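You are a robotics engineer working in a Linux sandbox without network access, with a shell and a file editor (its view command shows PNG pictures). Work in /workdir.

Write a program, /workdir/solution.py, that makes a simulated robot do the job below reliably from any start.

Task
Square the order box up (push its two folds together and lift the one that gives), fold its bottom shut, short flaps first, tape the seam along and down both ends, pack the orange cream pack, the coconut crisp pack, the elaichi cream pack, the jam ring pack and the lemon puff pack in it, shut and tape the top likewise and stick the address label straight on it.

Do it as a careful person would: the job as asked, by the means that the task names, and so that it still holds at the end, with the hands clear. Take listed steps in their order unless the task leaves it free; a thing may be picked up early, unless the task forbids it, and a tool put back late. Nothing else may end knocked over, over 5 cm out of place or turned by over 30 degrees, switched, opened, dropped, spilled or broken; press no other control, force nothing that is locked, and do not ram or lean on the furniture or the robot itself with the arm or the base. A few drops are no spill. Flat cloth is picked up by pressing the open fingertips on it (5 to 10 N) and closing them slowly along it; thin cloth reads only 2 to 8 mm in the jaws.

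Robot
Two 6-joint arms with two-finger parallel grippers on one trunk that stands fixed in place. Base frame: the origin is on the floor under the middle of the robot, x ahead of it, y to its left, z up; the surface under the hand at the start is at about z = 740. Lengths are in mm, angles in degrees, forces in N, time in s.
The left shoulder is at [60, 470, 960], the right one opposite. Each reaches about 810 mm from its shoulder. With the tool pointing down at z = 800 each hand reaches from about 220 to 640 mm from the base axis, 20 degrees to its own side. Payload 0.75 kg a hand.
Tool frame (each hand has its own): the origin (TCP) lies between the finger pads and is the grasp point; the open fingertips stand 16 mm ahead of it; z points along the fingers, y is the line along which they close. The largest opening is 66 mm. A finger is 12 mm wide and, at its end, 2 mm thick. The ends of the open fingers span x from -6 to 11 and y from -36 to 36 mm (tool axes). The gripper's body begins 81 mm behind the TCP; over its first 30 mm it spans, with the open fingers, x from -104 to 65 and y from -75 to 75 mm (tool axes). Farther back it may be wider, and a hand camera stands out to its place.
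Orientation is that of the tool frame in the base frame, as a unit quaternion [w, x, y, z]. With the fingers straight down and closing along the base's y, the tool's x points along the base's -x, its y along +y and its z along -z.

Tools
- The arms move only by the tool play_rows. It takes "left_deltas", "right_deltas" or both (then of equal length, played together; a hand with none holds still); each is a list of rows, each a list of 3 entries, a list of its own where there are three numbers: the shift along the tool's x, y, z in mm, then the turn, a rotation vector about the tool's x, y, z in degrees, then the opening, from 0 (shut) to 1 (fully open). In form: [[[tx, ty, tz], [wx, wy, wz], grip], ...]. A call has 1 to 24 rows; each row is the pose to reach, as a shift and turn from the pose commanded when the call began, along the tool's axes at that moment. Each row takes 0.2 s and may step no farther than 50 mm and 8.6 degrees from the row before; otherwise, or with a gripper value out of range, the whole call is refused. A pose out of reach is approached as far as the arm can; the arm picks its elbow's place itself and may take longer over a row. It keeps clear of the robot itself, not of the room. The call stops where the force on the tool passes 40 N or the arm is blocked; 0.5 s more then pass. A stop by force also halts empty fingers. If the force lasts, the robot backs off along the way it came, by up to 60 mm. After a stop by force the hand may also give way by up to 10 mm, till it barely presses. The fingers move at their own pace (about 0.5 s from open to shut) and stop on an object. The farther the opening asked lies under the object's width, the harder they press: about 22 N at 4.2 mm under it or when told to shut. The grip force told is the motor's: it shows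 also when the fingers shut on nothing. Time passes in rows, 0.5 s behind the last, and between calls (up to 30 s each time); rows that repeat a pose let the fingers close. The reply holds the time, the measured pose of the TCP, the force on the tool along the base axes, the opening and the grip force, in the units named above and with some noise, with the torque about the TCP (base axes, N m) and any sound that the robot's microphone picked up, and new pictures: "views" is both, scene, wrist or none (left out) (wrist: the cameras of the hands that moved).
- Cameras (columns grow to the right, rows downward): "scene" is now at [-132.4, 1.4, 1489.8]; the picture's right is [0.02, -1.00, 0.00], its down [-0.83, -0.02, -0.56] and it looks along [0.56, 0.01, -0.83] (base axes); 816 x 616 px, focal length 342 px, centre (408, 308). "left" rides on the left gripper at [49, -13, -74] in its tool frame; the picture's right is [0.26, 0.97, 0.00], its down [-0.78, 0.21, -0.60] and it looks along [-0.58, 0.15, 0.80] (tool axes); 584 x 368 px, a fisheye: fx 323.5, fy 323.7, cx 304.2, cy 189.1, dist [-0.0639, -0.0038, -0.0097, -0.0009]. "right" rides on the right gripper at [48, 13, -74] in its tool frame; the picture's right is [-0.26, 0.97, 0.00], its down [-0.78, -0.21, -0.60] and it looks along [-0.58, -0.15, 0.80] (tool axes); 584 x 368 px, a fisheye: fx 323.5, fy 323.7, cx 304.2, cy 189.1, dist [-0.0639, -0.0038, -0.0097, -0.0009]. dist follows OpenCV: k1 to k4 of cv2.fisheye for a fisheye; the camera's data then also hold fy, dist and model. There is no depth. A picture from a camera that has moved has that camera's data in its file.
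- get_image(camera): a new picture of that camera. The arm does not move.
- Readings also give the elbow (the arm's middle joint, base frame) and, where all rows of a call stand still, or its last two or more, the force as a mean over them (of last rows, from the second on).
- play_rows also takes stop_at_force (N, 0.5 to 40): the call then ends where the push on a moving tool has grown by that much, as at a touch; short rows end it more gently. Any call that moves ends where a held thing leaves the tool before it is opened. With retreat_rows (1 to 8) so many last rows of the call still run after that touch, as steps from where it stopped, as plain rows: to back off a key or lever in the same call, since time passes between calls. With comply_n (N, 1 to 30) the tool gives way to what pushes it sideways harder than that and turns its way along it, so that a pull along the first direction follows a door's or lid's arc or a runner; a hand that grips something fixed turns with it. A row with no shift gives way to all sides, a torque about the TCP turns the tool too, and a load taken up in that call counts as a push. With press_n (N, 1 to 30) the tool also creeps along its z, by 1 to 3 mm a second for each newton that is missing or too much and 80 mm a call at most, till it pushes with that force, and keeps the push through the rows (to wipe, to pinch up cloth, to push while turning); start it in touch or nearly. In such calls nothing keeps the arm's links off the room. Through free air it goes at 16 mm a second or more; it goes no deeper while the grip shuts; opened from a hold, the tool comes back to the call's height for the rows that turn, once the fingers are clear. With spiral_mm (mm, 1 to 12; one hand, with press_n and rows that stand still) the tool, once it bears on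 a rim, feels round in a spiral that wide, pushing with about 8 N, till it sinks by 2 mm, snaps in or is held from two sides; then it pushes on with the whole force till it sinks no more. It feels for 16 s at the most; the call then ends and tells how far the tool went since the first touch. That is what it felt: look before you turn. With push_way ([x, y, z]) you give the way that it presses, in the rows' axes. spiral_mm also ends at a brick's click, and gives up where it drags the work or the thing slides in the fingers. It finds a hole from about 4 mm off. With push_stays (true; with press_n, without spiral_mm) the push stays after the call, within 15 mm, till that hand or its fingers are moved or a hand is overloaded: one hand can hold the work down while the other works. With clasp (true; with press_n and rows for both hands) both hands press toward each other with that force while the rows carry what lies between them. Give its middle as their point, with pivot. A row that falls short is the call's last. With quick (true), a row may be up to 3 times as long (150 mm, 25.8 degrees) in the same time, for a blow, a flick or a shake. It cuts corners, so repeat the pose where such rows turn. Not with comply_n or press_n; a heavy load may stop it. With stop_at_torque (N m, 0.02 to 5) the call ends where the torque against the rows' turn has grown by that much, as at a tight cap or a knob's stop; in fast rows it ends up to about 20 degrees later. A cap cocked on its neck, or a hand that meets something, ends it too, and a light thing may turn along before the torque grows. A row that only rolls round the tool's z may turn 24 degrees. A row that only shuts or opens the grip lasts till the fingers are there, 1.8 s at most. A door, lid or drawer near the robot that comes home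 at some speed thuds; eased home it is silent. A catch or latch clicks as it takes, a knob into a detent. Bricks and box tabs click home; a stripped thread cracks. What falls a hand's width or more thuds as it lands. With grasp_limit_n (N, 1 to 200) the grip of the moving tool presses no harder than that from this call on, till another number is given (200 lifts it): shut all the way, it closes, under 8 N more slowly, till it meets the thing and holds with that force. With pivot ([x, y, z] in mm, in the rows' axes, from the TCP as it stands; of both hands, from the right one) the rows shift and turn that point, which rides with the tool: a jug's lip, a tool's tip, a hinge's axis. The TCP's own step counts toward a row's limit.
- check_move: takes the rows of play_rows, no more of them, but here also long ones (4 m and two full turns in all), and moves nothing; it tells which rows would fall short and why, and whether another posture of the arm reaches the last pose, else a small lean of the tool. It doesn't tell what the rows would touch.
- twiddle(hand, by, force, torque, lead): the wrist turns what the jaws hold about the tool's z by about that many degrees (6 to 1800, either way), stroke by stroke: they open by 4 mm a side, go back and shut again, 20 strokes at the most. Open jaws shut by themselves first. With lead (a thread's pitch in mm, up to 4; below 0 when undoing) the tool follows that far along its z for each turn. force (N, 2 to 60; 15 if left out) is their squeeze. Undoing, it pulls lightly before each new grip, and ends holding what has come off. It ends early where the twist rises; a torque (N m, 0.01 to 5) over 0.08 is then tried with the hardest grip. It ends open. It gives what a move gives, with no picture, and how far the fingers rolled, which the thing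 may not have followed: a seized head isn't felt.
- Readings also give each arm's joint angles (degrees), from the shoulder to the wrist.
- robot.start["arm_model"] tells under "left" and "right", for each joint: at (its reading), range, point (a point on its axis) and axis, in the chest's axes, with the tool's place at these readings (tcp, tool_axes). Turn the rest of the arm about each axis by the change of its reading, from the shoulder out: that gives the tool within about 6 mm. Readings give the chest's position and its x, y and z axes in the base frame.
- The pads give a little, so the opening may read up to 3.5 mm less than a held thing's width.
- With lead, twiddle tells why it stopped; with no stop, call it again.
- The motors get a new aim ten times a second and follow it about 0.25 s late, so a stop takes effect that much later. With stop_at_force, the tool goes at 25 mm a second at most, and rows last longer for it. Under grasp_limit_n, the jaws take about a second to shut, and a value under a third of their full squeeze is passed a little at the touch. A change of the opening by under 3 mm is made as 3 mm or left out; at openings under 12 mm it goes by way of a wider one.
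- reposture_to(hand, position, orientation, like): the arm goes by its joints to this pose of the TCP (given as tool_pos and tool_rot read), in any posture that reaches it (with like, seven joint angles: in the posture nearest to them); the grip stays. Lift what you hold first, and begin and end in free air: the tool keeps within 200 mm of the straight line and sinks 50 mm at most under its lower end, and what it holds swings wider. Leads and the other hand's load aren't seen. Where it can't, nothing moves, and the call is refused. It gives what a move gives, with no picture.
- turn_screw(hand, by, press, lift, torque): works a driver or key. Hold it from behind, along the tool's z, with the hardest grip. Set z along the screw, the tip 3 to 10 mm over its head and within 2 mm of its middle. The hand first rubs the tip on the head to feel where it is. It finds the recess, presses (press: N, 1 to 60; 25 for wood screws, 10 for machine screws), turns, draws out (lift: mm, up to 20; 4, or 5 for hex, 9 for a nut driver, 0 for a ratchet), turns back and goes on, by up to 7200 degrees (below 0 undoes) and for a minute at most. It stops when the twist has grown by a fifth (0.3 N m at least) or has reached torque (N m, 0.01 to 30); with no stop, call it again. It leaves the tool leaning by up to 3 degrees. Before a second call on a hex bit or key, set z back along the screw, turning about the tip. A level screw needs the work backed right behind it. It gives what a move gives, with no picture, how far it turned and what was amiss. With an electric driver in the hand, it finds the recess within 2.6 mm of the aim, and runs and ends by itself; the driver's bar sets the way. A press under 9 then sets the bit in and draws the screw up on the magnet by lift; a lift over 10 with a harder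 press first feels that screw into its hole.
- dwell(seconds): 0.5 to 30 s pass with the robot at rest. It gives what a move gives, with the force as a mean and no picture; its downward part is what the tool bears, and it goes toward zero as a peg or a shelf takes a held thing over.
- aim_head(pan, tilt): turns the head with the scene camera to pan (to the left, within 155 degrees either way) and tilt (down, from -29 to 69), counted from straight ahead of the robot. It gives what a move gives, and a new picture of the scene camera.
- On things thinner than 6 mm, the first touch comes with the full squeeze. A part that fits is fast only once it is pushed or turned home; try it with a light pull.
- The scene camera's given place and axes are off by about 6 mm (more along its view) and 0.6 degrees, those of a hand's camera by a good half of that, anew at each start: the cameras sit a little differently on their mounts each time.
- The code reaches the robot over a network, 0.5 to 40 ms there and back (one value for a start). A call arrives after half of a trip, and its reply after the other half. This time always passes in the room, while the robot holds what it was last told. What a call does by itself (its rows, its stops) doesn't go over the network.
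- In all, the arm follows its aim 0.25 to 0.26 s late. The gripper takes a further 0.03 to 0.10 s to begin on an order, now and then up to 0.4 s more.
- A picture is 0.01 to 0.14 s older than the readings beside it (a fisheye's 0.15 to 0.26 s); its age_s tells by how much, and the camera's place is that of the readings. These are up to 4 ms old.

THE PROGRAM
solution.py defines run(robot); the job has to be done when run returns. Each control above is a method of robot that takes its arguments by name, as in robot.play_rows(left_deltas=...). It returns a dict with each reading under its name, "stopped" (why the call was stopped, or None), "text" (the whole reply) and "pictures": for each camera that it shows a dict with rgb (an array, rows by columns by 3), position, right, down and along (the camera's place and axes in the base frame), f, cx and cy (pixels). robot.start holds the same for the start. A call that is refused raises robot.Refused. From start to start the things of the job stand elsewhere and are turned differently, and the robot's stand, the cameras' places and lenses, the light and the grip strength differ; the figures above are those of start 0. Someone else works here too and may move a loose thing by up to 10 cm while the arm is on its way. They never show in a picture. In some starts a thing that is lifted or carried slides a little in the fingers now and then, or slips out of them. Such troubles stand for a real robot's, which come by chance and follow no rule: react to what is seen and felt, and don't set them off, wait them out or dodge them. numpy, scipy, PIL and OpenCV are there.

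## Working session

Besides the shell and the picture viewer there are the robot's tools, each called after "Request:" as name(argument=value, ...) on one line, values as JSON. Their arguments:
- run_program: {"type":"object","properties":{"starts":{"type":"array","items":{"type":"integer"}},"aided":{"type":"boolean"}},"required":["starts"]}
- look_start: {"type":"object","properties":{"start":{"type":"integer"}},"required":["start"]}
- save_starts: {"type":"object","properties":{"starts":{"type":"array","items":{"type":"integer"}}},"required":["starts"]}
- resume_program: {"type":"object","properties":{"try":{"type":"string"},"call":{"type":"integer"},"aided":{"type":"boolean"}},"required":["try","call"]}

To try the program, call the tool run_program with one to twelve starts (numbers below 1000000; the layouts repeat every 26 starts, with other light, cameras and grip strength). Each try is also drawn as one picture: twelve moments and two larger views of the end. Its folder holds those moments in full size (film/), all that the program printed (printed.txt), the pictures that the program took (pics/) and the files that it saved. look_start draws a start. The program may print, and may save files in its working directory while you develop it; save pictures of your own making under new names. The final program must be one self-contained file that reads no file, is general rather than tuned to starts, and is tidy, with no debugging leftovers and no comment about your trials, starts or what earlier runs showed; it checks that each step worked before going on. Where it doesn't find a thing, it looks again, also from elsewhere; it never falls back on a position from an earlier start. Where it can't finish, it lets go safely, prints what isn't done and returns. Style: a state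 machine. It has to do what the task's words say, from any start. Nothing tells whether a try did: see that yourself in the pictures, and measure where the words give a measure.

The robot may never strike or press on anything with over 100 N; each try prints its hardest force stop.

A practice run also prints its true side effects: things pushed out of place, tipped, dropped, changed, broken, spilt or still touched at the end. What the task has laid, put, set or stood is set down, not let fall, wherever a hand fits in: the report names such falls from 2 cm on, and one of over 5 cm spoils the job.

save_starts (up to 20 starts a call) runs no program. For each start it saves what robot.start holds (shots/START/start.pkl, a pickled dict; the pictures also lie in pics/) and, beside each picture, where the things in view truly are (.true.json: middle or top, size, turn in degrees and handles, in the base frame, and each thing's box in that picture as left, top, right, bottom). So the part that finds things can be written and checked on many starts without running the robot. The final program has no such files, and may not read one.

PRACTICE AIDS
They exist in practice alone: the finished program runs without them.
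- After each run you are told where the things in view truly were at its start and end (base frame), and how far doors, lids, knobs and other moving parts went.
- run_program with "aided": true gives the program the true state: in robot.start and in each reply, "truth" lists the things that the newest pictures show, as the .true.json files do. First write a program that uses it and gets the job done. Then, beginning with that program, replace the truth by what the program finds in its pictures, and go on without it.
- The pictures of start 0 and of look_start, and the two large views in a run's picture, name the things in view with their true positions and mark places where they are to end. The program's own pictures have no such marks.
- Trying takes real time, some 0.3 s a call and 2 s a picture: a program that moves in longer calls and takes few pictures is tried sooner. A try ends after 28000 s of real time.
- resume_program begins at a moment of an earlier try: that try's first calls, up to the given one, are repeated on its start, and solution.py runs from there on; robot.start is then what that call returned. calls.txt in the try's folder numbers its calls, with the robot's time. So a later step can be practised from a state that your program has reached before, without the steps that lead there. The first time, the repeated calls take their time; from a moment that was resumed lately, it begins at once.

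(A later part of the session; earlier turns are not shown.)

```bash
cd /workdir; cat src/c_calib.py; cat build.sh; sed -n 1,330p src/h_job.py
```

```text
# ------------------------------------------------------------- calibration

LABEL_LEVEL = TABLE + 75
REST = {'left': vec(14, -29, 110, 0, 99, 14), 'right': vec(-14, -29, 110, 0, 99, -14)}
SURVEY = {'left': [(-30, -22, 123, -6, 63, -62), (-57, -10, 104, 20, 69, -150), (-43, 35, 35, 11, 64, -135),
                   (-44, 38, 70, 17, 112, -45), (-18, 4, 132, 140, 27, -24), (-66, 19, 115, 68, 68, 120),
                   (-37, 18, 70, 14, 60, 89), (2, 8, 120, -72, 57, 30)],
          'right': [(21, -24, 126, 35, 44, 23), (18, 10, 117, 79, 33, -17), (36, 52, 60, 92, 38, -20),
                    (50, 58, 25, -16, 77, 20), (74, 60, 37, -72, 102, -25), (72, 21, 92, -28, 36, -3),
                    (18, 7, 87, -6, 42, -150), (7, 29, 72, 51, 89, 19)]}


def finger_mask(views):
    """True where the pictures of one hand show the room and not its own fingers."""
    bright = np.percentile([view.rgb.max(2) for view in views], 70, axis=0)
    return cv2.erode((bright > 0.5 * np.median(bright[:120, 200:400])).astype(np.uint8), np.ones((9, 9))) > 0


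def match_features(views, masks):
    """Each view's key points, and the pairs of them that look alike in two views."""
    sift = cv2.SIFT_create(1500, contrastThreshold=0.012)
    pixels, looks, pairs = [], [], {}
    for view, mask in zip(views, masks):
        keys, look = sift.detectAndCompute(cv2.cvtColor(view.rgb, cv2.COLOR_RGB2GRAY), mask)
        if look is None or len(keys) < 10:
            raise Trouble('a camera shows nothing')
        pixels.append(np.array([key.pt for key in keys]) - 0.25)
        looks.append(np.sqrt(look / look.sum(1, keepdims=True)))
    for i in range(len(views)):
        for j in range(i):
            likeness = looks[i] @ looks[j].T
            rows, best = np.arange(len(likeness)), likeness.argmax(1)
            first = likeness[rows, best]
            mutual = likeness.max(0)[best] == first
            likeness[rows, best] = 0
            good = mutual & (1 - first < 0.6 * (1 - likeness.max(1)))
            pairs[i, j] = np.column_stack([rows[good], best[good]])
    return pixels, pairs


def triangulate(origins, rays):
    across = np.eye(3) - rays[:, :, None] * rays[:, None, :]
    return np.linalg.solve(across.sum(0) + 1e-9 * np.eye(3), np.einsum('nij,nj->i', across, origins))


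def landmarks(views, pixels, pairs, gate):
    """Points seen in several views whose rays meet within the gate (degrees), and their sightings."""
    rays = [view.ray(p) for view, p in zip(views, pixels)]
    groups = {}
    for (i, j), found in pairs.items():
        normal = np.cross(views[j].p - views[i].p, rays[i][found[:, 0]])
        miss = np.abs((normal * rays[j][found[:, 1]]).sum(1)) / np.linalg.norm(normal, axis=1)
        for a, b in found[miss < sind(gate)].tolist():
            one, other = groups.get((i, a), {i: a}), groups.get((j, b), {j: b})
            if not one.keys() & other.keys():
                joined = {**one, **other}
                groups.update({key: joined for key in joined.items()})
    points, sightings = [], []
    for group in {id(group): group for group in groups.values()}.values():
        origins = np.array([views[i].p for i in group])
        ways = np.array([rays[i][k] for i, k in group.items()])
        if len(group) < (3 if gate > 1 else 2) or np.ptp(ways, axis=0).max() < 0.12:
            continue
        point = triangulate(origins, ways)
        cosine = ((point - origins) * ways).sum(1) / np.linalg.norm(point - origins, axis=1)
        if cosine.min() > cosd(gate) and TABLE - 30 < point[2] < TABLE + 350 and 150 < point[0] < 1100:
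            sightings += [(i, len(points), *pixels[i][k]) for i, k in group.items()]
            points.append(point)
    return np.array(points), np.array(sightings)


def adjust(views, shifts, prior, points, sightings, labelled):
    """Bundle adjustment; moves the views and returns their summed shifts and each sighting's miss."""
    seen_by, which = sightings[:, :2].astype(int).T
    count = len(views)
    for _ in range(8):
        miss, by_point = np.zeros((len(which), 2)), np.zeros((len(which), 2, 3))
        for i, view in enumerate(views):
            own = seen_by == i
            at = view.pixel(points[which[own]])
            miss[own] = at - sightings[own, 2:]
            by_point[own] = np.stack([view.pixel(points[which[own]] + 0.01 * e) - at for e in np.eye(3)], 2) * 100
        lever = points[which] - np.array([view.p for view in views])[seen_by]
        by_view = np.concatenate([-by_point, np.radians(np.cross(by_point, lever[:, None]))], 2)
        size = np.linalg.norm(miss, axis=1)
        weight = 2 / (1 + (size / max(0.5, 1.5 * np.median(size))) ** 2)
        view_rows = np.zeros((len(which), 2, count, 6))
        view_rows[np.arange(len(which)), :, seen_by] = by_view
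        view_rows = view_rows.reshape(len(which), 2, -1)
        full = np.concatenate([by_point, view_rows, miss[..., None]], 2) * np.sqrt(weight)[:, None, None]
        blocks = np.zeros((len(points), 3, full.shape[2]))
        np.add.at(blocks, which, np.einsum('nai,naj->nij', full[..., :3], full))
        blocks[labelled, 2, 2] += 0.3
        blocks[labelled, 2, -1] += 0.3 * np.clip(points[labelled, 2] - LABEL_LEVEL, -5, 5)
        solved = np.linalg.solve(blocks[..., :3] + 1e-4 * np.eye(3), blocks[..., 3:])
        flat = full[..., 3:].reshape(2 * len(which), -1)
        normal = flat.T @ flat - blocks[..., 3:].reshape(-1, 6 * count + 1).T @ solved.reshape(-1, 6 * count + 1)
        change = -np.linalg.solve(normal[:-1, :-1] + prior, normal[:-1, -1] + prior @ shifts)
        points = points - solved @ np.append(change, 1)
        shifts = shifts + change
        for view, step in zip(views, change.reshape(-1, 6)):
            view.p, view.R = view.p + step[:3], turn(step[3:]) @ view.R
    return shifts, size


def calibrate(body, views, label):
    """Finds the joint offsets and how the cameras sit from overlapping pictures of the table."""
    for arm in body.arms:
        arm.clear = finger_mask([view for view in views if view.arm is arm])
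    spread = np.concatenate([vec(1, 1, 1, 2.5, 1.5, 1.5, 2.5, 2.5, 2.5, 0.35, 0.35, 0.35)] * 2
                            + [vec(6, 6, 8, 0.6, 0.6, 0.6)]) ** 2
    model, loose = np.zeros((6 * len(views), 30)), np.eye(6 * len(views)) * 1e-3
    for i, view in enumerate(views):
        rows = slice(6 * i, 6 * i + 6)
        if view.arm is None:
            model[rows, 24:] = np.eye(6)
        else:
            first = 12 * body.arms.index(view.arm)
            joints = jacobian(view.arm.shoulder, view.q, view.p)
            model[rows, first:first + 12] = np.hstack([joints, np.kron(np.eye(2), view.tool)])
            loose[rows, rows] += joints * vec(0.03, 0.03, 0.03, 0.05, 0.05, 0.05) ** 2 @ joints.T
    prior = np.linalg.inv(model * spread @ model.T + loose)
    pixels, pairs = match_features(views, [view.arm and view.arm.clear.astype(np.uint8) for view in views])
    shifts = np.zeros(6 * len(views))
    for gate in (5.0, 1.5, 0.5, 0.4):
        points, sightings = landmarks(views, pixels, pairs, gate)
        if len(points) < 40:
            raise Trouble('too few landmarks to calibrate on')
        labelled = (np.abs(points - label) < (45, 30, 8)).all(1) & (gate < 1)
        shifts, miss = adjust(views, shifts, prior, points, sightings, labelled)
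    found = spread * (model.T @ prior @ shifts)
    for arm, own in zip(body.arms, found[:24].reshape(2, 12)):
        arm.offset, arm.goal_q = arm.offset + own[:6], arm.goal_q + own[:6]
        arm.mount = (arm.mount[0] + own[6:9], turn(own[9:]) @ arm.mount[1])
    body.head_shift, body.head_turn = body.head_shift + found[24:27], turn(found[27:]) @ body.head_turn
    return np.bincount(sightings[miss < 1.5, 0].astype(int), minlength=len(views))
#!/bin/bash
cat /workdir/src/[a-z]_*.py > /workdir/lib.py


# ------------------------------------------------------------------ the job

# Where the box is worked on (x, y, yaw), and where the gun waits meanwhile.
FLAT_SITE, ROLL_SITE, PACK_SITE, LABEL_SITE = (405, -45, 90), (388, -30, 90), (383, 40, 90), (395, 75, 90)
FOLD_SITES, TAPE_SITE = {'bottom': (376, -111, 136), 'top': (378, -111, 139)}, (382, -113, 141)
GUN_PARK, GUN_REFUGE = Place(vec(585, -470, GUN_LEVEL), 25.0), Place(vec(445, -470, GUN_LEVEL), 20.0)
# For each pack: where along the box it goes down, where it is laid, and the level that it lies on.
PACK_SLOTS = ((-50, -50, 8), (12, -48, 8), (14, 14, 4), (-49, -49, 52), (12, 12, 48))
TRIES = 8


class Job:
    """The state machine. Each state looks at how things are, does its step, checks it and names the next state."""

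    def __init__(self, robot):
        self.body = Body(robot)
        self.left, self.right = self.body.arms
        self.box = Box(440, 130, 90, LYING, shear=2)
        self.edges = self.label = self.gun = self.gun_home = self.gun_seat = None
        self.packs, self.pack_homes, self.pack_rise, self.bare = {}, {}, 0, []
        self.gun_hangs, self.gun_misses = False, 0
        self.tries, self.attempt = Counter(), 0
        self.to_do = ['square the box up', 'shut and tape its bottom', *(f'pack the {name}' for name in PACKS),
                      'shut and tape its top', 'stick the label on straight', 'put the tape gun back']

    def run(self, state=None):
        state = state or self.survey
        while state:
            self.attempt = self.tries[state.__name__, len(self.to_do)]
            self.tries[state.__name__, len(self.to_do)] += 1
            if self.attempt >= TRIES:
                self.give_up()
                break
            try:
                state = state()
            except Trouble as trouble:
                print(f'{state.__name__}: {trouble}')
                self.withdraw()
        print('Not done: ' + ', '.join(self.to_do) if self.to_do else 'The box is packed, taped and labelled.')

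    def done(self, step):
        if step in self.to_do:
            self.to_do.remove(step)

    def withdraw(self):
        """Takes the hands up and away; one that holds the flaps down stays."""
        for arm in self.body.arms:
            if arm.holds != 'flaps':
                with suppress(Trouble):
                    if arm.holds is None:
                        self.body.grip(arm, min(1, max(arm.grip, (arm.opening + 14) / 66)))
                    p, R = arm.goal
                    if clearance(self.body, arm, arm.goal_q) < 30:
                        self.body.lift_off(arm, Z * 10 - R[:, 2] * 15, Z * max(40, 990 - p[2]) - R[:, 2] * 25)
                if arm.holds not in ('gun', 'handle'):
                    with suppress(Trouble):
                        self.rest(arm)

    def rest(self, *arms):
        for arm in arms or self.body.arms:
            travel(self.body, arm, REST[arm.name])

    def give_up(self):
        with suppress(Trouble):
            if self.left.holds == 'flaps':
                self.left.hold(None)
            self.withdraw()
            if self.has_pack():
                self.put_pack_back()
            self.put_gun_aside()
            self.rest()

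    # ---- looking

    def seek(self, what, finder):
        """Finds a thing with the head's camera or, failing that, with the cameras of free hands."""
        found = finder(self.body.look())
        free = [arm for arm in self.body.arms if arm.holds is None and not arm.push.any()]
        if found is None and free:
            self.rest(*free)
            found = finder(self.body.look())
        for arm in free:
            for q in SURVEY[arm.name][:4]:
                if found is not None:
                    break
                if clearance(self.body, arm, vec(*q)) > 30:
                    travel(self.body, arm, vec(*q))
                    found = finder(self.body.look(arm))
                    self.rest(arm)
        if found is None:
            raise Trouble(f'{what} is not to be seen')
        return found

    def expect(self, box):
        self.box, self.body.blocks['box'] = box, box.block

    def see_box(self, *others):
        """Finds the box, in the shape that it should have or in one of these others."""
        def finder(view):
            self.edges = EdgeMap(view)
            for yaw, swing in ((self.box.yaw, 33), (115, 90))[:1 if self.box.roll == LYING else 2]:
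                box = max((self.edges.search(replace(box, yaw=yaw), 136, swing) for box in (self.box, *others)), key=self.edges.rate)
                if box.is_at(self.box.site, 25, 10):
                    break
            return box if self.edges.clarity(box) > (0.075 if box.is_at(self.box.site, 15, 4) else 0.115) else None

        self.expect(self.seek('the box', finder))
        return self.box

    def see_gun(self):
        self.gun = self.seek('the tape gun', find_gun)
        self.body.blocks['gun'] = Block(self.gun.p, GUN_SIZE, self.gun.axes)

    def see_pack(self, name):
        """Finds a pack within reach on the tray or the table or, if it has slipped out of the hand, in the box."""
        def finder(view):
            keep_off = [block for key, block in self.body.blocks.items() if key not in PACKS]
            return find_pack(view, name, (210, -300), (680, 700), PACK_LEVEL, keep_off)

        pack = finder(self.body.look())
        if pack is None and self.box.roll == UPRIGHT and self.attempt:
            pack = self.see_pack_in_box(name, PACK_LEVEL + 25)
        self.packs[name] = pack = pack or self.seek(f'the {name}', finder)
        self.body.blocks[name] = Block(pack.p, (140, 50, 50), pack.axes)
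        return pack

    def see_pack_in_box(self, name, level):
        centre = self.box.centre
        pack = find_pack(peek(self.body, self.left, centre, -Z, 330), name, centre - 160, centre + 160, level)
        return pack if pack and self.box.block.distance(pack.p) < 0 else None

    def see_pack_closely(self, name, pack):
        """Finds a pack at whatever height it lies, from two pictures taken across it."""
        under = self.box.centre if self.box.block.distance(pack.p) < 0 else pack.p + 80 * unit(self.left.shoulder - pack.p)
        way = (pack.p - under) * (1, 1, 0) - Z * 330
        views = [peek(self.body, self.left, pack.p, way + pack.axes[:, 1] * side, 330) for side in (-65, 65)]
        found = [find_pack(view, name, pack.p - 160, pack.p + 160, pack.p[2]) for view in views]
        if None in found:
            raise Trouble(f'the {name} is not to be seen from above')
        eyes = np.array([view.p for view in views])
        pack = Place(triangulate(eyes, np.array([unit(seen.p - eye) for seen, eye in zip(found, eyes)])), found[1].yaw)
        first, second = (Silhouette(view, [(PACKS[name], PACK_SHAPE)], pack.p, pack.axes, 0.1) for view in views)
        change = first.fit(lambda v: (pack.p + v[:3], turn(Z * (pack.yaw + v[3]))), vec(6, 6, 10, 4), second)[0]
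        x, y, z = pack.p + change[:3]
        return Place(vec(x, y, PACK_LEVEL if z < PACK_LEVEL + 18 else z - 4), pack.yaw + change[3])

    def confirm(self, what, arm, shape, place, mm):
        """Makes sure that a thing still lies under the hand that is about to take it."""
        seen, share = fit_place(self.body.look(arm), shape, place, 0.2)
        if share < 0.05 or np.any(np.abs((seen.p - place.p) @ place.axes) > (20, mm, 1)):
            raise Trouble(f'{what} has been moved')
        return seen

    def approach(self, routes):
        """Brings hands to the starts of their routes and makes sure that the box is still where it was."""
        for arm, route in routes.items():
            if route[0][2] is not None and abs(route[0][2] - arm.grip) > 0.01:
                self.body.grip(arm, route[0][2], wait=1)
            reach(self.body, arm, route)
        edges = EdgeMap(self.body.look())
        found = edges.search(self.box, 112, 18)
        if not found.is_at(self.box.site, 7, 3) and edges.rate(found) > edges.rate(self.box) + 25:
            self.expect(found)
            raise Trouble('the box has been moved')

    def approach_both(self, *pairs):
        self.approach(dict(zip(self.body.arms, zip(*pairs))))

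    # ---- moving the box

    def place_box(self, site, mm, degrees):
        """Brings the box to a site in the way that suits its shape."""
        for _ in range(4):
            box = self.box
            if box.is_at(site, mm, degrees):
                return
            move = self.drag_box if box.roll == LYING else self.carry_box if max(box.flaps) < 45 else self.slide_box
            move(box, site)
            self.expect(box.at(site))
            self.see_shear() if box.roll == LYING else self.see_box()
        if not self.box.is_at(site, 2 * mm, 2 * degrees):
            raise Trouble('the box does not go to its site')

    def carry_box(self, box, site):
        body, there = self.body, box.at(site)
        way = [on_flap_tops(box.at(site, part), 0, 12) for part in np.linspace(0, 1, 8)]
        self.approach_both(on_flap_tops(box, 0.6, 50), on_flap_tops(box, 0.6), *way)
        body.both(on_flap_tops(box, 0.6, 15), on_flap_tops(box, 0.6), step=15)
        body.both(on_flap_tops(box, 0), wait=4)
        if min(arm.opening for arm in body.arms) < 0.5:
            raise Trouble('a hand has missed its flap')
        packed = len(PACKS) - len(self.packs)
        self.left.hold(None, 1 + 0.5 * packed)
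        self.right.hold(None, 1 + 0.7 * packed)
        try:
            body.both(*way, step=15, spin=4)
            body.both(on_flap_tops(there, 0), step=6)
        finally:
            for arm in body.arms:
                arm.hold(None)
        body.both(on_flap_tops(there, 0), wait=1)
        body.both(on_flap_tops(there, 0.6), wait=3)
        body.both(on_flap_tops(there, 0.6, 15), on_flap_tops(there, 0.6, 55))

    def drag_box(self, box, site):
        there, shears = box.at(site), np.linspace(box.shear, 2, int(box.shear / 10) + 1)
        way = [on_flat(box.at(site, part), 2, 8) for part in np.linspace(0, 1, 8)]
        down, up = [on_flat(box, shear) for shear in shears], [on_flat(there, shear) for shear in shears[::-1]]
        self.approach_both(on_flat(box, box.shear, 0, 40), *down, *way, *up)
        self.body.both(*down, way[0], step=10, wait=1)
        drags = [3 * unit(end[0] - start[0] + 1e-3) for start, end in zip(way[0], way[-1])]
        self.body.both(*[[(p, R, grip, push + drag) for (p, R, grip, push), drag in zip(pair, drags)] for pair in way],
                       way[-1], *up, on_flat(there, box.shear, 0, 60), step=12, spin=3)

    def slide_box(self, box, site):
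        there = box.at(site)
        way = [on_corners(box.at(site, part), 6) for part in np.linspace(0, 1, 8)]
        self.approach_both(on_corners(box, 0, 16, 55), on_corners(box, 0, 16), *way)
        self.body.both(on_corners(box, 0, 16), on_corners(box), way[0], step=10, wait=1)
        self.body.both(*way, step=12, spin=3)
        self.body.both(on_corners(there), on_corners(there, 0, 12), on_corners(there, 0, 12, 55), step=12)

    def roll_box(self, roll, site):
        """Clasps the box by its ends, turns it about its length and sets it down at a site."""
        body, box = self.body, self.box
        there = replace(box.at(site), roll=roll)
        start, end = (each.centre + each.axes[:, 2] * 14 * (box.bottom == SHUT) for each in (box, there))
        first = 180 if box.roll == LYING else 0
        last, over = first + roll - box.roll, np.append((start + end)[:2] / 2, 930)
        dips = [15 * cosd(angle) ** 2 for angle in (first, last)]

        def hands(x, y, z, *more):
            return on_ends(vec(x, y, z), *more)

        keys = [(*start, box.yaw, first, dips[0], 10), (*start[:2], 925, box.yaw, first, 3, 10),
                (*over, (box.yaw + there.yaw) / 2, (first + last) / 2, 0, 10), (*end[:2], 920, there.yaw, last, 0, 10),
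                (*(end + Z * 30), there.yaw, last, dips[1] * 0.7, 10), (*(end - Z * 3), there.yaw, last, dips[1] * 0.8, 10)]
        beside, after = hands(*keys[0][:6], 0, 30), hands(*keys[-1][:6], 0, 25)
        way = sweep(hands, keys, 8)
        self.approach_both([raised(pose, Z * 60) for pose in beside], beside, *way)
        body.both(beside)
        body.both(hands(*keys[0][:6], 0, 3), hands(*keys[0]), step=10, wait=2)
        body.both(*way, step=15)
        self.expect(there)
        body.both(hands(*keys[-1][:6]), after, step=10)
        body.both([raised(pose, Z * 100 - pose[1][:, 2] * 15) for pose in after])

    # ---- the gun

    def take_gun(self):
        body, arm = self.body, self.right
        self.put_gun_aside()
        for _ in range(5):
            gun = find_gun(body.look())
            if gun and self.gun_misses < 2 and self.gun_grasp(gun) is not None:
                break
            self.fetch_gun()
        else:
            raise Trouble('the tape gun does not come to lie well')
        self.gun, body.blocks['gun'] = gun, Block(gun.p, GUN_SIZE, gun.axes)
        self.gun_misses += 1
        body.grip(arm, 0.75, wait=1)
        p, R = on_handle(gun)
        travel(body, arm, arm.solve(p + Z * 90, R, self.gun_grasp(gun)))
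        body.glide(arm, arm.solve(p + Z * 48, R), 1)
        seen = self.confirm('the tape gun', arm, GUN_SHAPE, gun, 12)
        p = p + R[:, 1] * ((seen.p - gun.p) @ R[:, 1])
        for height in (24, 6, 3, 0.5, -2):              # as deep as the table and the gun's base plate allow
            body.glide(arm, arm.solve(p + Z * height, R), 1)
            if arm.force[2] > 7:
                for back in (10, 4):
                    body.glide(arm, arm.solve(p + Z * (height + back), R), 1)
                break
        body.grip(arm, 0, wait=4)
        if not 15 < arm.opening < 28:
            body.grip(arm, 0.75)
            raise Trouble('the handle of the tape gun is not in the jaws')
        del body.blocks['gun']
        self.gun_misses = 0
        self.hold_gun(GUN_SEAT)
        body.glide(arm, arm.solve(p + Z * 60, R), 2)
        if arm.opening < 12:
            raise Trouble('the tape gun has slipped out')

    def gun_grasp(self, gun):
        """Joint angles for the working grasp of the gun, or None where the hand has no room for it."""
        arm, (p, R) = self.right, on_handle(gun)
        q = max(postures(arm.shoulder, p, R), key=joint_room, default=None)
        if q is None or joint_room(q) < 4 or abs(wrap(gun.yaw - GUN_REFUGE.yaw)) > 90 or not postures(arm.shoulder, p + Z * 90, R):
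            return None
        points, radii = outline(arm, q)
        return q if min((self.body.blocks[key].distance(points) - radii).min() for key in ('box', 'feeder')) > 0 else None

    def fetch_gun(self):
        """Takes a fallen gun one step further: tips it off its edge, drags it into the open, or turns it roll up."""
        body, arm = self.body, self.right
        finder = partial(find_roll, others=(self.box.panels, body.blocks['leaflet'].corners))
        spot, first = self.seek('the tape gun', finder)
        body.blocks['gun'] = Block(spot, (300, 300, 200))
        body.grip(arm, 0.92, wait=1)
        spot, view = finder(peek(body, arm, spot, -Z, 380)) or (spot, first)
        p, R = fit_fallen_gun([view, first], spot)
        body.blocks['gun'] = Block(p + R @ ROLL, (100, 100, 54), R)
        if not (self.topple_gun if abs(R[2, 1]) > 0.85 else self.move_gun)(p, R):
            self.pull_gun(p + R @ ROLL + Z * (27 * abs(R[2, 2]) + 55 * np.hypot(*R[2, :2])))
        body.grip(arm, 0.92)
        p, R = arm.goal
        with suppress(Trouble):
            body.glide(arm, arm.solve(p - R[:, 2] * 70, R), 3)
        self.gun_misses = 0
        self.rest(arm)

    def come_to_gun(self, p, R, spots, cost):
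        """Brings the hand to the cheapest hold on one of these spots of a fallen gun; None if there is room for none."""
        body, arm, options = self.body, self.right, []
        for spot in spots:
            for side, slant, tilt in lattice((1, -1), range(-48, 49, 12), range(-45, 46, 15)):
                hold = Pinch(spot, heading(R[:, 0]), side, slant, tilt)
                options += [(cost(hold, q) + abs(tilt) + abs(slant) / 3 + abs(q[3]) / 8 + abs(q[5]) / 20 + max(0, 50 - q[2]), hold, q)
                            for q in postures(arm.shoulder, *hold.at(p + R @ spot + Z * abs(tilt) / 5)) if joint_room(q) > 8]
        for _, hold, q in sorted(options, key=lambda option: option[0]):
            grasp, tool = chain(arm.shoulder, q)[:2]
            if clearance(body, arm, q) > 0 and postures(arm.shoulder, grasp - tool[:, 2] * 75, tool):
                body.blocks['gun'] = Block(p, GUN_SIZE, R)
                travel(body, arm, arm.solve(grasp - tool[:, 2] * 75, tool, q))
                body.glide(arm, q, 4)
                return hold
        return None
```

```bash
cd /workdir; sed -n 330,700p src/h_job.py
```

```text
        return None

    def pull_gun(self, top):
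        """Presses the fingertips on top of the roll, where nothing else of the gun is in reach, and slides it nearer."""
        body, arm, sink = self.body, self.right, -12.0
        start = top - unit((top - arm.shoulder) * (1, 1, 0)) * 20
        spots = np.linspace(start, np.append(GUN_REFUGE.p[:2], start[2]), 7)
        body.grip(arm, 0.3, wait=1)
        reach(body, arm, [on_roll(arm, spot) for spot in (start + Z * 60, *spots)])
        for spot in (*[start] * 5, *spots):
            body.go(arm, on_roll(arm, spot - Z * sink, 9), step=10, wait=1)
            sink = np.clip(sink - np.clip(arm.lag[2], -5, 5), -15, 15)
        body.lift_off(arm, Z * 30)

    def topple_gun(self, p, R):
        """Pushes a gun that stands on its edge over, away from what is near it and roll up if there is the choice."""
        def cost(hold, q):
            landing = (p + R @ ROLL - R[:, 2] * np.sign(hold.spot[2]) * 90) * (1, 1, 0) + Z * GUN_LEVEL
            room = min(self.body.blocks[key].distance(landing) for key in ('box', 'feeder'))
            room = min(room, landing[0] - 290, landing[1] + 620)                # the table ends there
            return 5 * max(0, 60 - room) - hold.spot[2] / 2 + np.linalg.norm(landing - GUN_REFUGE.p) / 2

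        arm = self.right
        self.body.grip(arm, 0, wait=1)
        hold = self.come_to_gun(p, R, [ROLL + R[2] * 42 + Z * side for side in (55, -55)], cost)
        if hold:
            self.carry_pinched(hold, hold, arm.goal[0] + arm.goal[1] @ PINCH - R[:, 2] * hold.spot[2] * 1.3, 3)
        return hold

    def move_gun(self, p, R):
        """Pinches the handle and takes the gun to the refuge, through the air if it has to be turned."""
        def lifts(hold, q):
            turned = R[2, 2] < 0 or abs(wrap(hold.yaw - GUN_REFUGE.yaw)) > 90
            return turned and hold.spot[0] < -90 and abs(hold.tilt) < 20 and arm.torque(q)[1] < MOST_TORQUE - 2.3

        body, arm = self.body, self.right
        hold = self.come_to_gun(p, R, PINCH_SPOTS, lambda hold, q: hold.spot[0] / 5 - 60 * lifts(hold, q))
        if hold is None:
            return None
        lifting = lifts(hold, arm.goal_q)
        body.grip(arm, 0, wait=4)
        if arm.opening < 12:
            body.grip(arm, 0.92)
            raise Trouble('the tape gun is not in the jaws')
        arm.hold('handle', 4.5 if lifting else 1.5, PINCH, PINCH)
        try:
            self.rehang_gun(hold, np.sign(R[2, 2])) if lifting else self.drag_gun(hold)
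        finally:
            arm.hold(None)
        body.blocks['gun'] = Block(GUN_REFUGE.p, GUN_SIZE, GUN_REFUGE.axes)
        return hold

    def carry_pinched(self, start, end, point, legs):
        """Takes the hand from one hold to another along a straight line to a point."""
        arm = self.right
        origin = arm.goal[0] + arm.goal[1] @ PINCH
        for part in np.linspace(0, 1, legs + 1)[1:]:
            self.body.swing(arm, arm.solve(*start.towards(end, part).at(origin + (point - origin) * part)))

    def drag_gun(self, hold):
        """Slides the gun to the refuge, end for end if that is the shorter turn."""
        yaw = hold.yaw + wrap(GUN_REFUGE.yaw - hold.yaw, 180)
        ahead = turn(Z * yaw)[:, 0]
        end = replace(hold, yaw=yaw, slant=12 * (np.sign(ahead[0]) + hold.side), tilt=0)
        self.carry_pinched(hold, hold, self.right.goal[0] + self.right.goal[1] @ PINCH + Z * 12, 1)
        self.carry_pinched(hold, end, GUN_REFUGE.p + ahead * hold.spot[0] + Z * 20, 8)
        self.carry_pinched(end, end, GUN_REFUGE.p + ahead * hold.spot[0] + Z * 4, 1)

    def rehang_gun(self, hold, face):
        """Lifts the gun by its handle till it hangs, swings its far end outwards and lets that trail till it lies roll up."""
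        body, arm, length = self.body, self.right, 153 - hold.spot[0]
        over, upright = GUN_REFUGE.p + Z * (length + 15), replace(hold, tilt=0)
        grasp = arm.goal[0] + arm.goal[1] @ PINCH
        tops = [np.append((grasp + (over - grasp) * part)[:2], over[2]) for part in np.linspace(0, 1, 11)]
        top = next((top for top in tops if np.linalg.norm(top - (HAND + 9) * upright.at(top)[1][:, 2] - arm.shoulder) < 560), over)
        self.carry_pinched(hold, upright, top, 6)
        end = replace(upright, yaw=GUN_REFUGE.yaw, side=hold.side * face, slant=-20)
        for pose, legs in ((replace(upright, slant=0), 3), (end, 4)):
            body.glide(arm, arm.solve(*pose.at(over), vec(0, 0, 90, 0, 90, 0)), legs)
        rest = GUN_REFUGE.p + GUN_REFUGE.axes @ hold.spot
        for angle in range(15, 91, 15):
            point = (rest + GUN_REFUGE.axes[:, 0] * (length * (1 - sind(angle)) + 50 * (1 - angle / 90))
                     + Z * (length * cosd(angle) - 26 * (1 - sind(angle)) + 25 * (angle < 30)))
            slant = np.interp(angle, (30, 75), (38, 12 + 12 * end.side))
            body.glide(arm, arm.solve(*replace(end, slant=slant).at(point)), 1 + (angle < 30))

    def hold_gun(self, seat):
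        self.gun_seat, (middle, axes) = seat, gun_in_hand(*seat)
        corners = np.vstack([lattice((-153, -100, -40), (-30, -5), (-20, 20)), lattice((-20, 34, 90), (-48, 8, 62), (-29, 29)),
                             lattice((125, 153), (-62, -22), (-29, 29))])
        self.right.hold('gun', 4.5, middle + axes @ (25 * X), middle + axes @ ROLLER, middle + corners @ axes.T, -axes[:, 2])

    def gun_pose(self, seat):
        (p, R), (middle, axes) = self.right.pose, gun_in_hand(*seat)
        return p + R @ middle, R @ axes

    def gun_sag(self, view):
        """How far the roll of the gun, just lifted, has stayed behind the hand."""
        def pose(values):
            return self.gun.p + Z * (56 - values[0]), self.gun.axes

        return Silhouette(view, GUN_SHAPE, *pose([10]), 0.5).fit(pose, vec(12))[0][0]

    def see_gun_in_hand(self):
        """Measures how the gun sits in the jaws."""
        def pose(values):
            return self.gun_pose(GUN_SEAT + (values[0], values[1], 0, values[2]))

        (slant, ahead, up), share = Silhouette(self.body.look(), HELD_GUN_SHAPE, *pose(FREE), 0.5).fit(pose, vec(4, 4, 2))
        if share < 0.1 or self.right.opening < 12 or slant > 12 or abs(up) > 16:
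            raise Trouble('the tape gun has slipped')
        self.hold_gun(GUN_SEAT + (slant, ahead - np.clip(ahead, -5, 13), 0, up))

    def see_roller(self):
        """Measures the box, and how the gun has turned in the jaws, after a push."""
        view = self.body.look()
        self.expect(EdgeMap(view).settle(self.box))
        slant, _ = find_roller(view, lambda slant, aside: self.gun_pose(self.gun_seat + (slant, aside / 6, aside, 0)))
        self.hold_gun(self.gun_seat + (slant, 0, 0, 0))

    def put_gun(self, place):
        body, arm = self.body, self.right
        if self.gun_hangs:
            self.turn_gun(hanging=False)
        p, R = on_handle(place)
        q = max(postures(arm.shoulder, p + Z * 25, R), key=joint_room, default=None)
        carry(body, arm, arm.solve(p + Z * 70, R, q))
        body.glide(arm, q, 2)
        for height in (14, 8, 5, 3):
            body.glide(arm, arm.solve(p + Z * height, R), 1)
            if arm.force[2] > 5:
                break
        arm.hold(None)
        self.gun, body.blocks['gun'] = place, Block(place.p, GUN_SIZE, place.axes)
        body.grip(arm, 0.75)
        body.glide(arm, arm.solve(p + Z * 90, R), 3)

    def put_gun_aside(self):
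        if self.right.holds == 'gun':
            if self.right.opening > 12:
                self.put_gun(GUN_PARK if self.gun_hangs else self.gun)
            self.right.hold(None)
            self.gun_hangs = False
            self.rest(self.right)

    def turn_gun(self, hanging):
        """Turns the gun roller down, or back level, without its weight twisting it sideways in the jaws."""
        arm, self.gun_hangs = self.right, True
        stations = [(vec(530, -450, 925), turn(Z * yaw) @ frame(-Z, Y)) for yaw in (GUN_PARK.yaw, self.box.yaw - 270)]
        for p, R in (stations + [self.roller(-165, 50, -15)[:2]])[::1 if hanging else -1]:
            carry(self.body, arm, arm.solve(p, R, vec(0, 0, 90, 0, 90, 0)))
        self.gun_hangs = hanging

    def roller(self, spot, height, slope, wall=0.0, down=0.0):
        """The pose that puts the gun's roller over the seam, pushing on an end wall or downwards."""
        (along, across), arm = self.box.level_axes, self.right
        point = self.box.lid + along * spot + across * 0.6 * wall + Z * (height + 2)
        for angle in slope + np.sign(20 - slope) * np.arange(0, 20, 2):
            ahead, aside = lean(along, angle), -along * cosd(angle) + Z * sind(angle)
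            R = np.column_stack([ahead, aside, np.cross(ahead, aside)]) @ gun_in_hand(*self.gun_seat)[1].T
            pose = touch(point, R, arm.contact, 0, along * wall - Z * down)
            if np.linalg.norm(pose[0] - HAND * R[:, 2] - arm.shoulder) < 590:
                break
        return pose

    def roll_tape(self, *keys):
        """Rolls the gun through these roller poses, keeping up a downward push; tells whether it got to the last."""
        arm, sink = self.right, 0.0
        for key in keys:
            p, R, grip, push = self.roller(*key)
            for _ in range(4):
                self.body.go(arm, (p - Z * sink * (push[2] < 0), R, grip, push), step=8, wait=1)
                if push[2] == 0:
                    break
                if np.hypot(*arm.lag[:2]) > 14:         # the roller has left the lid or run against something
                    self.body.lift_off(arm, arm.lag, arm.lag + Z * 50)
                    return False
                before, sink = sink, np.clip(sink - np.clip(arm.lag[2], -5, 5), -12, 15)
                if sink < before + 2:
                    break
        return True

    # ---- states

    def survey(self):
        body = self.body
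        body.call('aim_head', pan=0, tilt=52)
        for arm in body.arms:
            body.swing(arm, REST[arm.name])
        views = [body.look()]
        for arm in body.arms:
            for q in SURVEY[arm.name]:
                body.swing(arm, vec(*q))
                views.append(body.look(arm))
            body.swing(arm, REST[arm.name])
        for name, arm in (('scene', None), ('left', self.left), ('right', self.right)):
            body.gains[name] = white_balance([view for view in views if view.arm is arm])
        calibrate(body, views, self.seek('the label', find_label).p)
        self.label = self.seek('the label', find_label)
        body.blocks['feeder'] = Block(self.label.p + vec(14, 0, -37), (145, 110, 76))
        body.blocks['leaflet'] = Block(self.label.p + vec(160, 330, 45), (180, 480, 240))
        self.see_box()
        self.see_gun()
        self.gun_home = self.gun
        self.pack_homes = {name: self.see_pack(name) for name in PACKS}
        return self.park_gun

    def park_gun(self):
        self.take_gun()
        self.put_gun(GUN_PARK)
        self.rest(self.right)
        self.see_gun()
        if np.linalg.norm(self.gun.p - GUN_PARK.p) > 60:
            raise Trouble('the tape gun is still in the way')
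        return self.square_up

    def see_shear(self):
        box = self.see_box(*(replace(self.box, shear=shear) for shear in (2, 15, 27, 39, 51, 63, 76, 90)))
        self.expect(self.edges.fit_shear(box))
        return self.box

    def open_box(self, box):
        """Pushes the folds together, lifts the right one till the walls stand upright, and lets the box sink half way back."""
        body, along = self.body, box.level_axes[0]
        force = 21 + min(2 * self.attempt, 6)
        keys = [(2, force), (5, force), (10, force), (20, 15), (30, 10), (40, 6), (55, 4), (70, 4), (85, 4), (100, 3)]
        keys = [key for key in keys if key[0] > box.shear - 12]
        beside, touching = (on_folds(box, keys[0][0], 0, gap) for gap in (14, 0))
        self.approach_both([raised(pose, Z * 60) for pose in beside], beside, *sweep(partial(on_folds, box), keys))
        body.both([raised(pose, Z * 10) for pose in beside], step=15)
        body.both(*[(left[:3] + (-2 * Z,), right) for left, right in (beside, touching)], step=5)
        for before, (shear, force) in zip(keys[:1] + keys, keys):
            body.both(*sweep(partial(on_folds, box), [before, (shear, force)]), step=12, wait=2 * (shear < 15))
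            if (self.left.lag - self.right.lag) @ along > 20 or self.right.felt @ along < force - 10:
                break
        body.call('dwell', seconds=8)
        back = sweep(partial(on_folds, box), [(shear, 0, 0), (min(shear, 35), 0, 10)], 12)
        body.both(*back, [raised(pose, Z * 90 + side * along * 20) for pose, side in zip(back[-1], (1, -1))], step=12)
        self.expect(replace(box, shear=45))
        self.rest()
        if self.see_shear().shear < 22:
            raise Trouble('the fold does not give')

    def set_creases(self, box):
        """Bends the half open box well past square, so that it springs back to square."""
        body, along = self.body, box.level_axes[0]

        def hands(shear, force, gap=0.0):
            return on_folds(box, shear, min(force, 3), gap / 2)[0], on_ridge(box, shear, force, gap, gap / 8)

        start, beside = box.shear, hands(box.shear, 0, 32)
        raising = sweep(hands, [(start, 2), ((start + 95) / 2, 3), (95, 6)], 6)
        bending = sweep(partial(on_ridge, box), [(95, 10), (105, 7), (115, 5), (135, 4)])
        self.approach({self.left: [raised(beside[0], Z * 60), beside[0], *(pair[0] for pair in raising)],
                       self.right: [raised(beside[1], Z * 50), beside[1], *(pair[1] for pair in raising), *bending]})
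        body.both(beside, step=15)
        body.both(hands(start, 0), *raising, hands(95, 10), step=10)
        body.lift_off(self.left, along * 20 + Z * 20, along * 170 + Z * 150)
        body.go(self.right, *bending, step=10)
        body.call('dwell', seconds=min(15 + 5 * self.attempt, 30))
        body.go(self.right, *sweep(partial(on_ridge, box), [(135, 4), (105, 5), (90, 5)], 8), step=10)
        body.go(self.right, on_ridge(box, 90), on_ridge(box, 90, 0, 20, 8), step=5)
        body.go(self.right, on_ridge(box, 90, 0, 30, 80))
        self.expect(replace(box, shear=90))
        self.rest()

    def square_up(self):
        if self.see_shear().shear < 60:
            self.place_box(FLAT_SITE, 20, 4)
        if self.box.shear < 22:
            self.open_box(self.box)
        if self.box.shear < 85:
            self.set_creases(self.box)
        if self.see_shear().shear < 85:
            raise Trouble(f'the box has sprung back to {self.box.shear:.0f} degrees')
        self.expect(self.edges.search(replace(self.box, shear=90), 32, 3))
        self.done('square the box up')
        return self.stand_bottom_up

    def stand_bottom_up(self):
        if self.see_box(replace(self.box, roll=BOTTOM_UP)).roll == LYING:
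            self.roll_box(BOTTOM_UP, ROLL_SITE)
            self.rest()
            if self.see_box(replace(self.box, roll=LYING)).roll == LYING:
                raise Trouble('the box has not turned')
        return self.shut_flaps

    def shut_flaps(self):
        body = self.body
        self.see_box(*(self.box.ajar if self.attempt else ()))
        self.place_box(*((FOLD_SITES[self.box.end], 10, 3) if self.box.flaps == OPEN else (FOLD_SITES['top'], 16, 4)))
        if self.box.end == 'top' and max(self.box.flaps[::2]) < 35:
            self.pin_short_flaps(self.box)
        else:
            if min(self.box.flaps[1::2]) < 78:
                self.bend_short_flaps(self.box)
            self.start_long_flaps(self.box)
        box = self.box
        body.both(*sweep(partial(on_long_flaps, box), LONG_FOLD[2:]), step=10)
        body.call('dwell', seconds=10)
        body.go(self.left, on_long_flap(box, -1, 90, 15))
        self.left.hold('flaps')
        along, across = box.level_axes
        body.lift_off(self.right, Z * 30 + (across - along) * 10, Z * 70 + (across - along) * 40)
        self.expect(replace(box, **{box.end: SHUT}))
        self.rest(self.right)
        box = self.see_box(*box.ajar)
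        ajar = self.edges.fit_flaps(box, (0, 2), range(30, 96, 3))
        if box.flaps != SHUT or (self.edges.rate(ajar) > self.edges.rate(box) + 8 and min(ajar.flaps) < 82):
            self.left.hold(None)
            raise Trouble('the long flaps have not gone down')
        self.bare = [up_first_end, onto_seam, along_seam, down_last_end]
        return self.tape_seam

    def bend_short_flaps(self, box):
        """Bends both short flaps of the empty box well past shut, so that they stay."""
        def short(*values):
            return [on_short_flap(box, side, *values) for side in (1, -1)]

        way = sweep(short, [(0, 0, 90, 25), *SHORT_FOLD, *OVERBEND])
        self.approach_both(short(0, 0, 90, 25), *way)
        self.body.both(*way, step=10)
        self.body.call('dwell', seconds=20)
        self.body.both(*[short(*key) for key in SHORT_RETURN], step=15)
        self.expect(replace(box, bottom=(0, 88, 0, 88)))
        self.rest()
        self.see_box()
        self.expect(self.edges.settle(self.edges.fit_flaps(self.box, (1, 3), range(-12, 150, 3))))
        if min(self.box.flaps[1::2]) < 78:
            raise Trouble('a short flap has sprung back')

    def start_long_flaps(self, box):
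        beside, way = on_long_flaps(box, 0, 0, 0, 17), sweep(partial(on_long_flaps, box), LONG_FOLD)
        self.approach_both([raised(pose, Z * 40) for pose in beside], beside, *way)
        self.body.both(beside)
        self.body.both(on_long_flaps(box, 0), *way[:10], step=10)

    def pin_short_flaps(self, box):
        """The packs are under the right short flap, so the right hand keeps it down till a long flap is over it."""
        body, left, right = self.body, self.left, self.right
        along = box.level_axes[0]
        folding = [(0, 0, 90, 25), *SHORT_FOLD]
        way = sweep(lambda *values: (on_short_flap(box, 1, *values), pinning_short_flap(box, *values)), folding)
        bend = sweep(partial(on_short_flap, box, 1), [SHORT_FOLD[-1], *OVERBEND])
        self.approach({left: [on_short_flap(box, 1, *folding[0]), *(pair[0] for pair in way), *bend],
                       right: [pinning_short_flap(box, *folding[0]), *(pair[1] for pair in way)]})
        body.both(*way, step=10)
        body.go(left, *bend, step=10)
        body.go(right, pinning_short_flap(box, 90, 6, 35), pinning_short_flap(box, 94, 16, 35), step=7)
        body.call('dwell', seconds=12)
        body.go(left, *[on_short_flap(box, 1, *key) for key in SHORT_RETURN], step=15)
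        self.expect(replace(box, top=(0, 88, 0, 90)))
        self.start_long_flap(left, -1, FOLD_BY_PIN)
        body.lift_off(right, Z * 25 - along * 10, Z * 110 - along * 70)
        self.expect(EdgeMap(body.look()).search(replace(box, top=(52, 88, 0, 88)), 24, 9))     # the push may have shifted the box
        self.start_long_flap(right, 1, LONG_FOLD[:3])

    def start_long_flap(self, arm, side, keys):
        body, pose = self.body, partial(on_long_flap, self.box, side)
        beside, way = pose(*keys[0], gap=17), [pose(*keys[0]), *sweep(pose, keys)]
        body.grip(arm, beside[2], wait=1)
        reach(body, arm, [raised(beside, Z * 40), beside, *way, *sweep(pose, LONG_FOLD[2:])])
        body.go(arm, beside)
        body.go(arm, *way, step=10)

    def hold_box(self):
        """Presses the left hand on the far edge of the lid, unless it is there; tape must hold the flaps down by now."""
        body, arm, box = self.body, self.left, self.box
        if arm.holds is None:
            self.approach({arm: [beside_seam(box, gap=60), beside_seam(box)]})
        elif arm.grip > 0.5:
```

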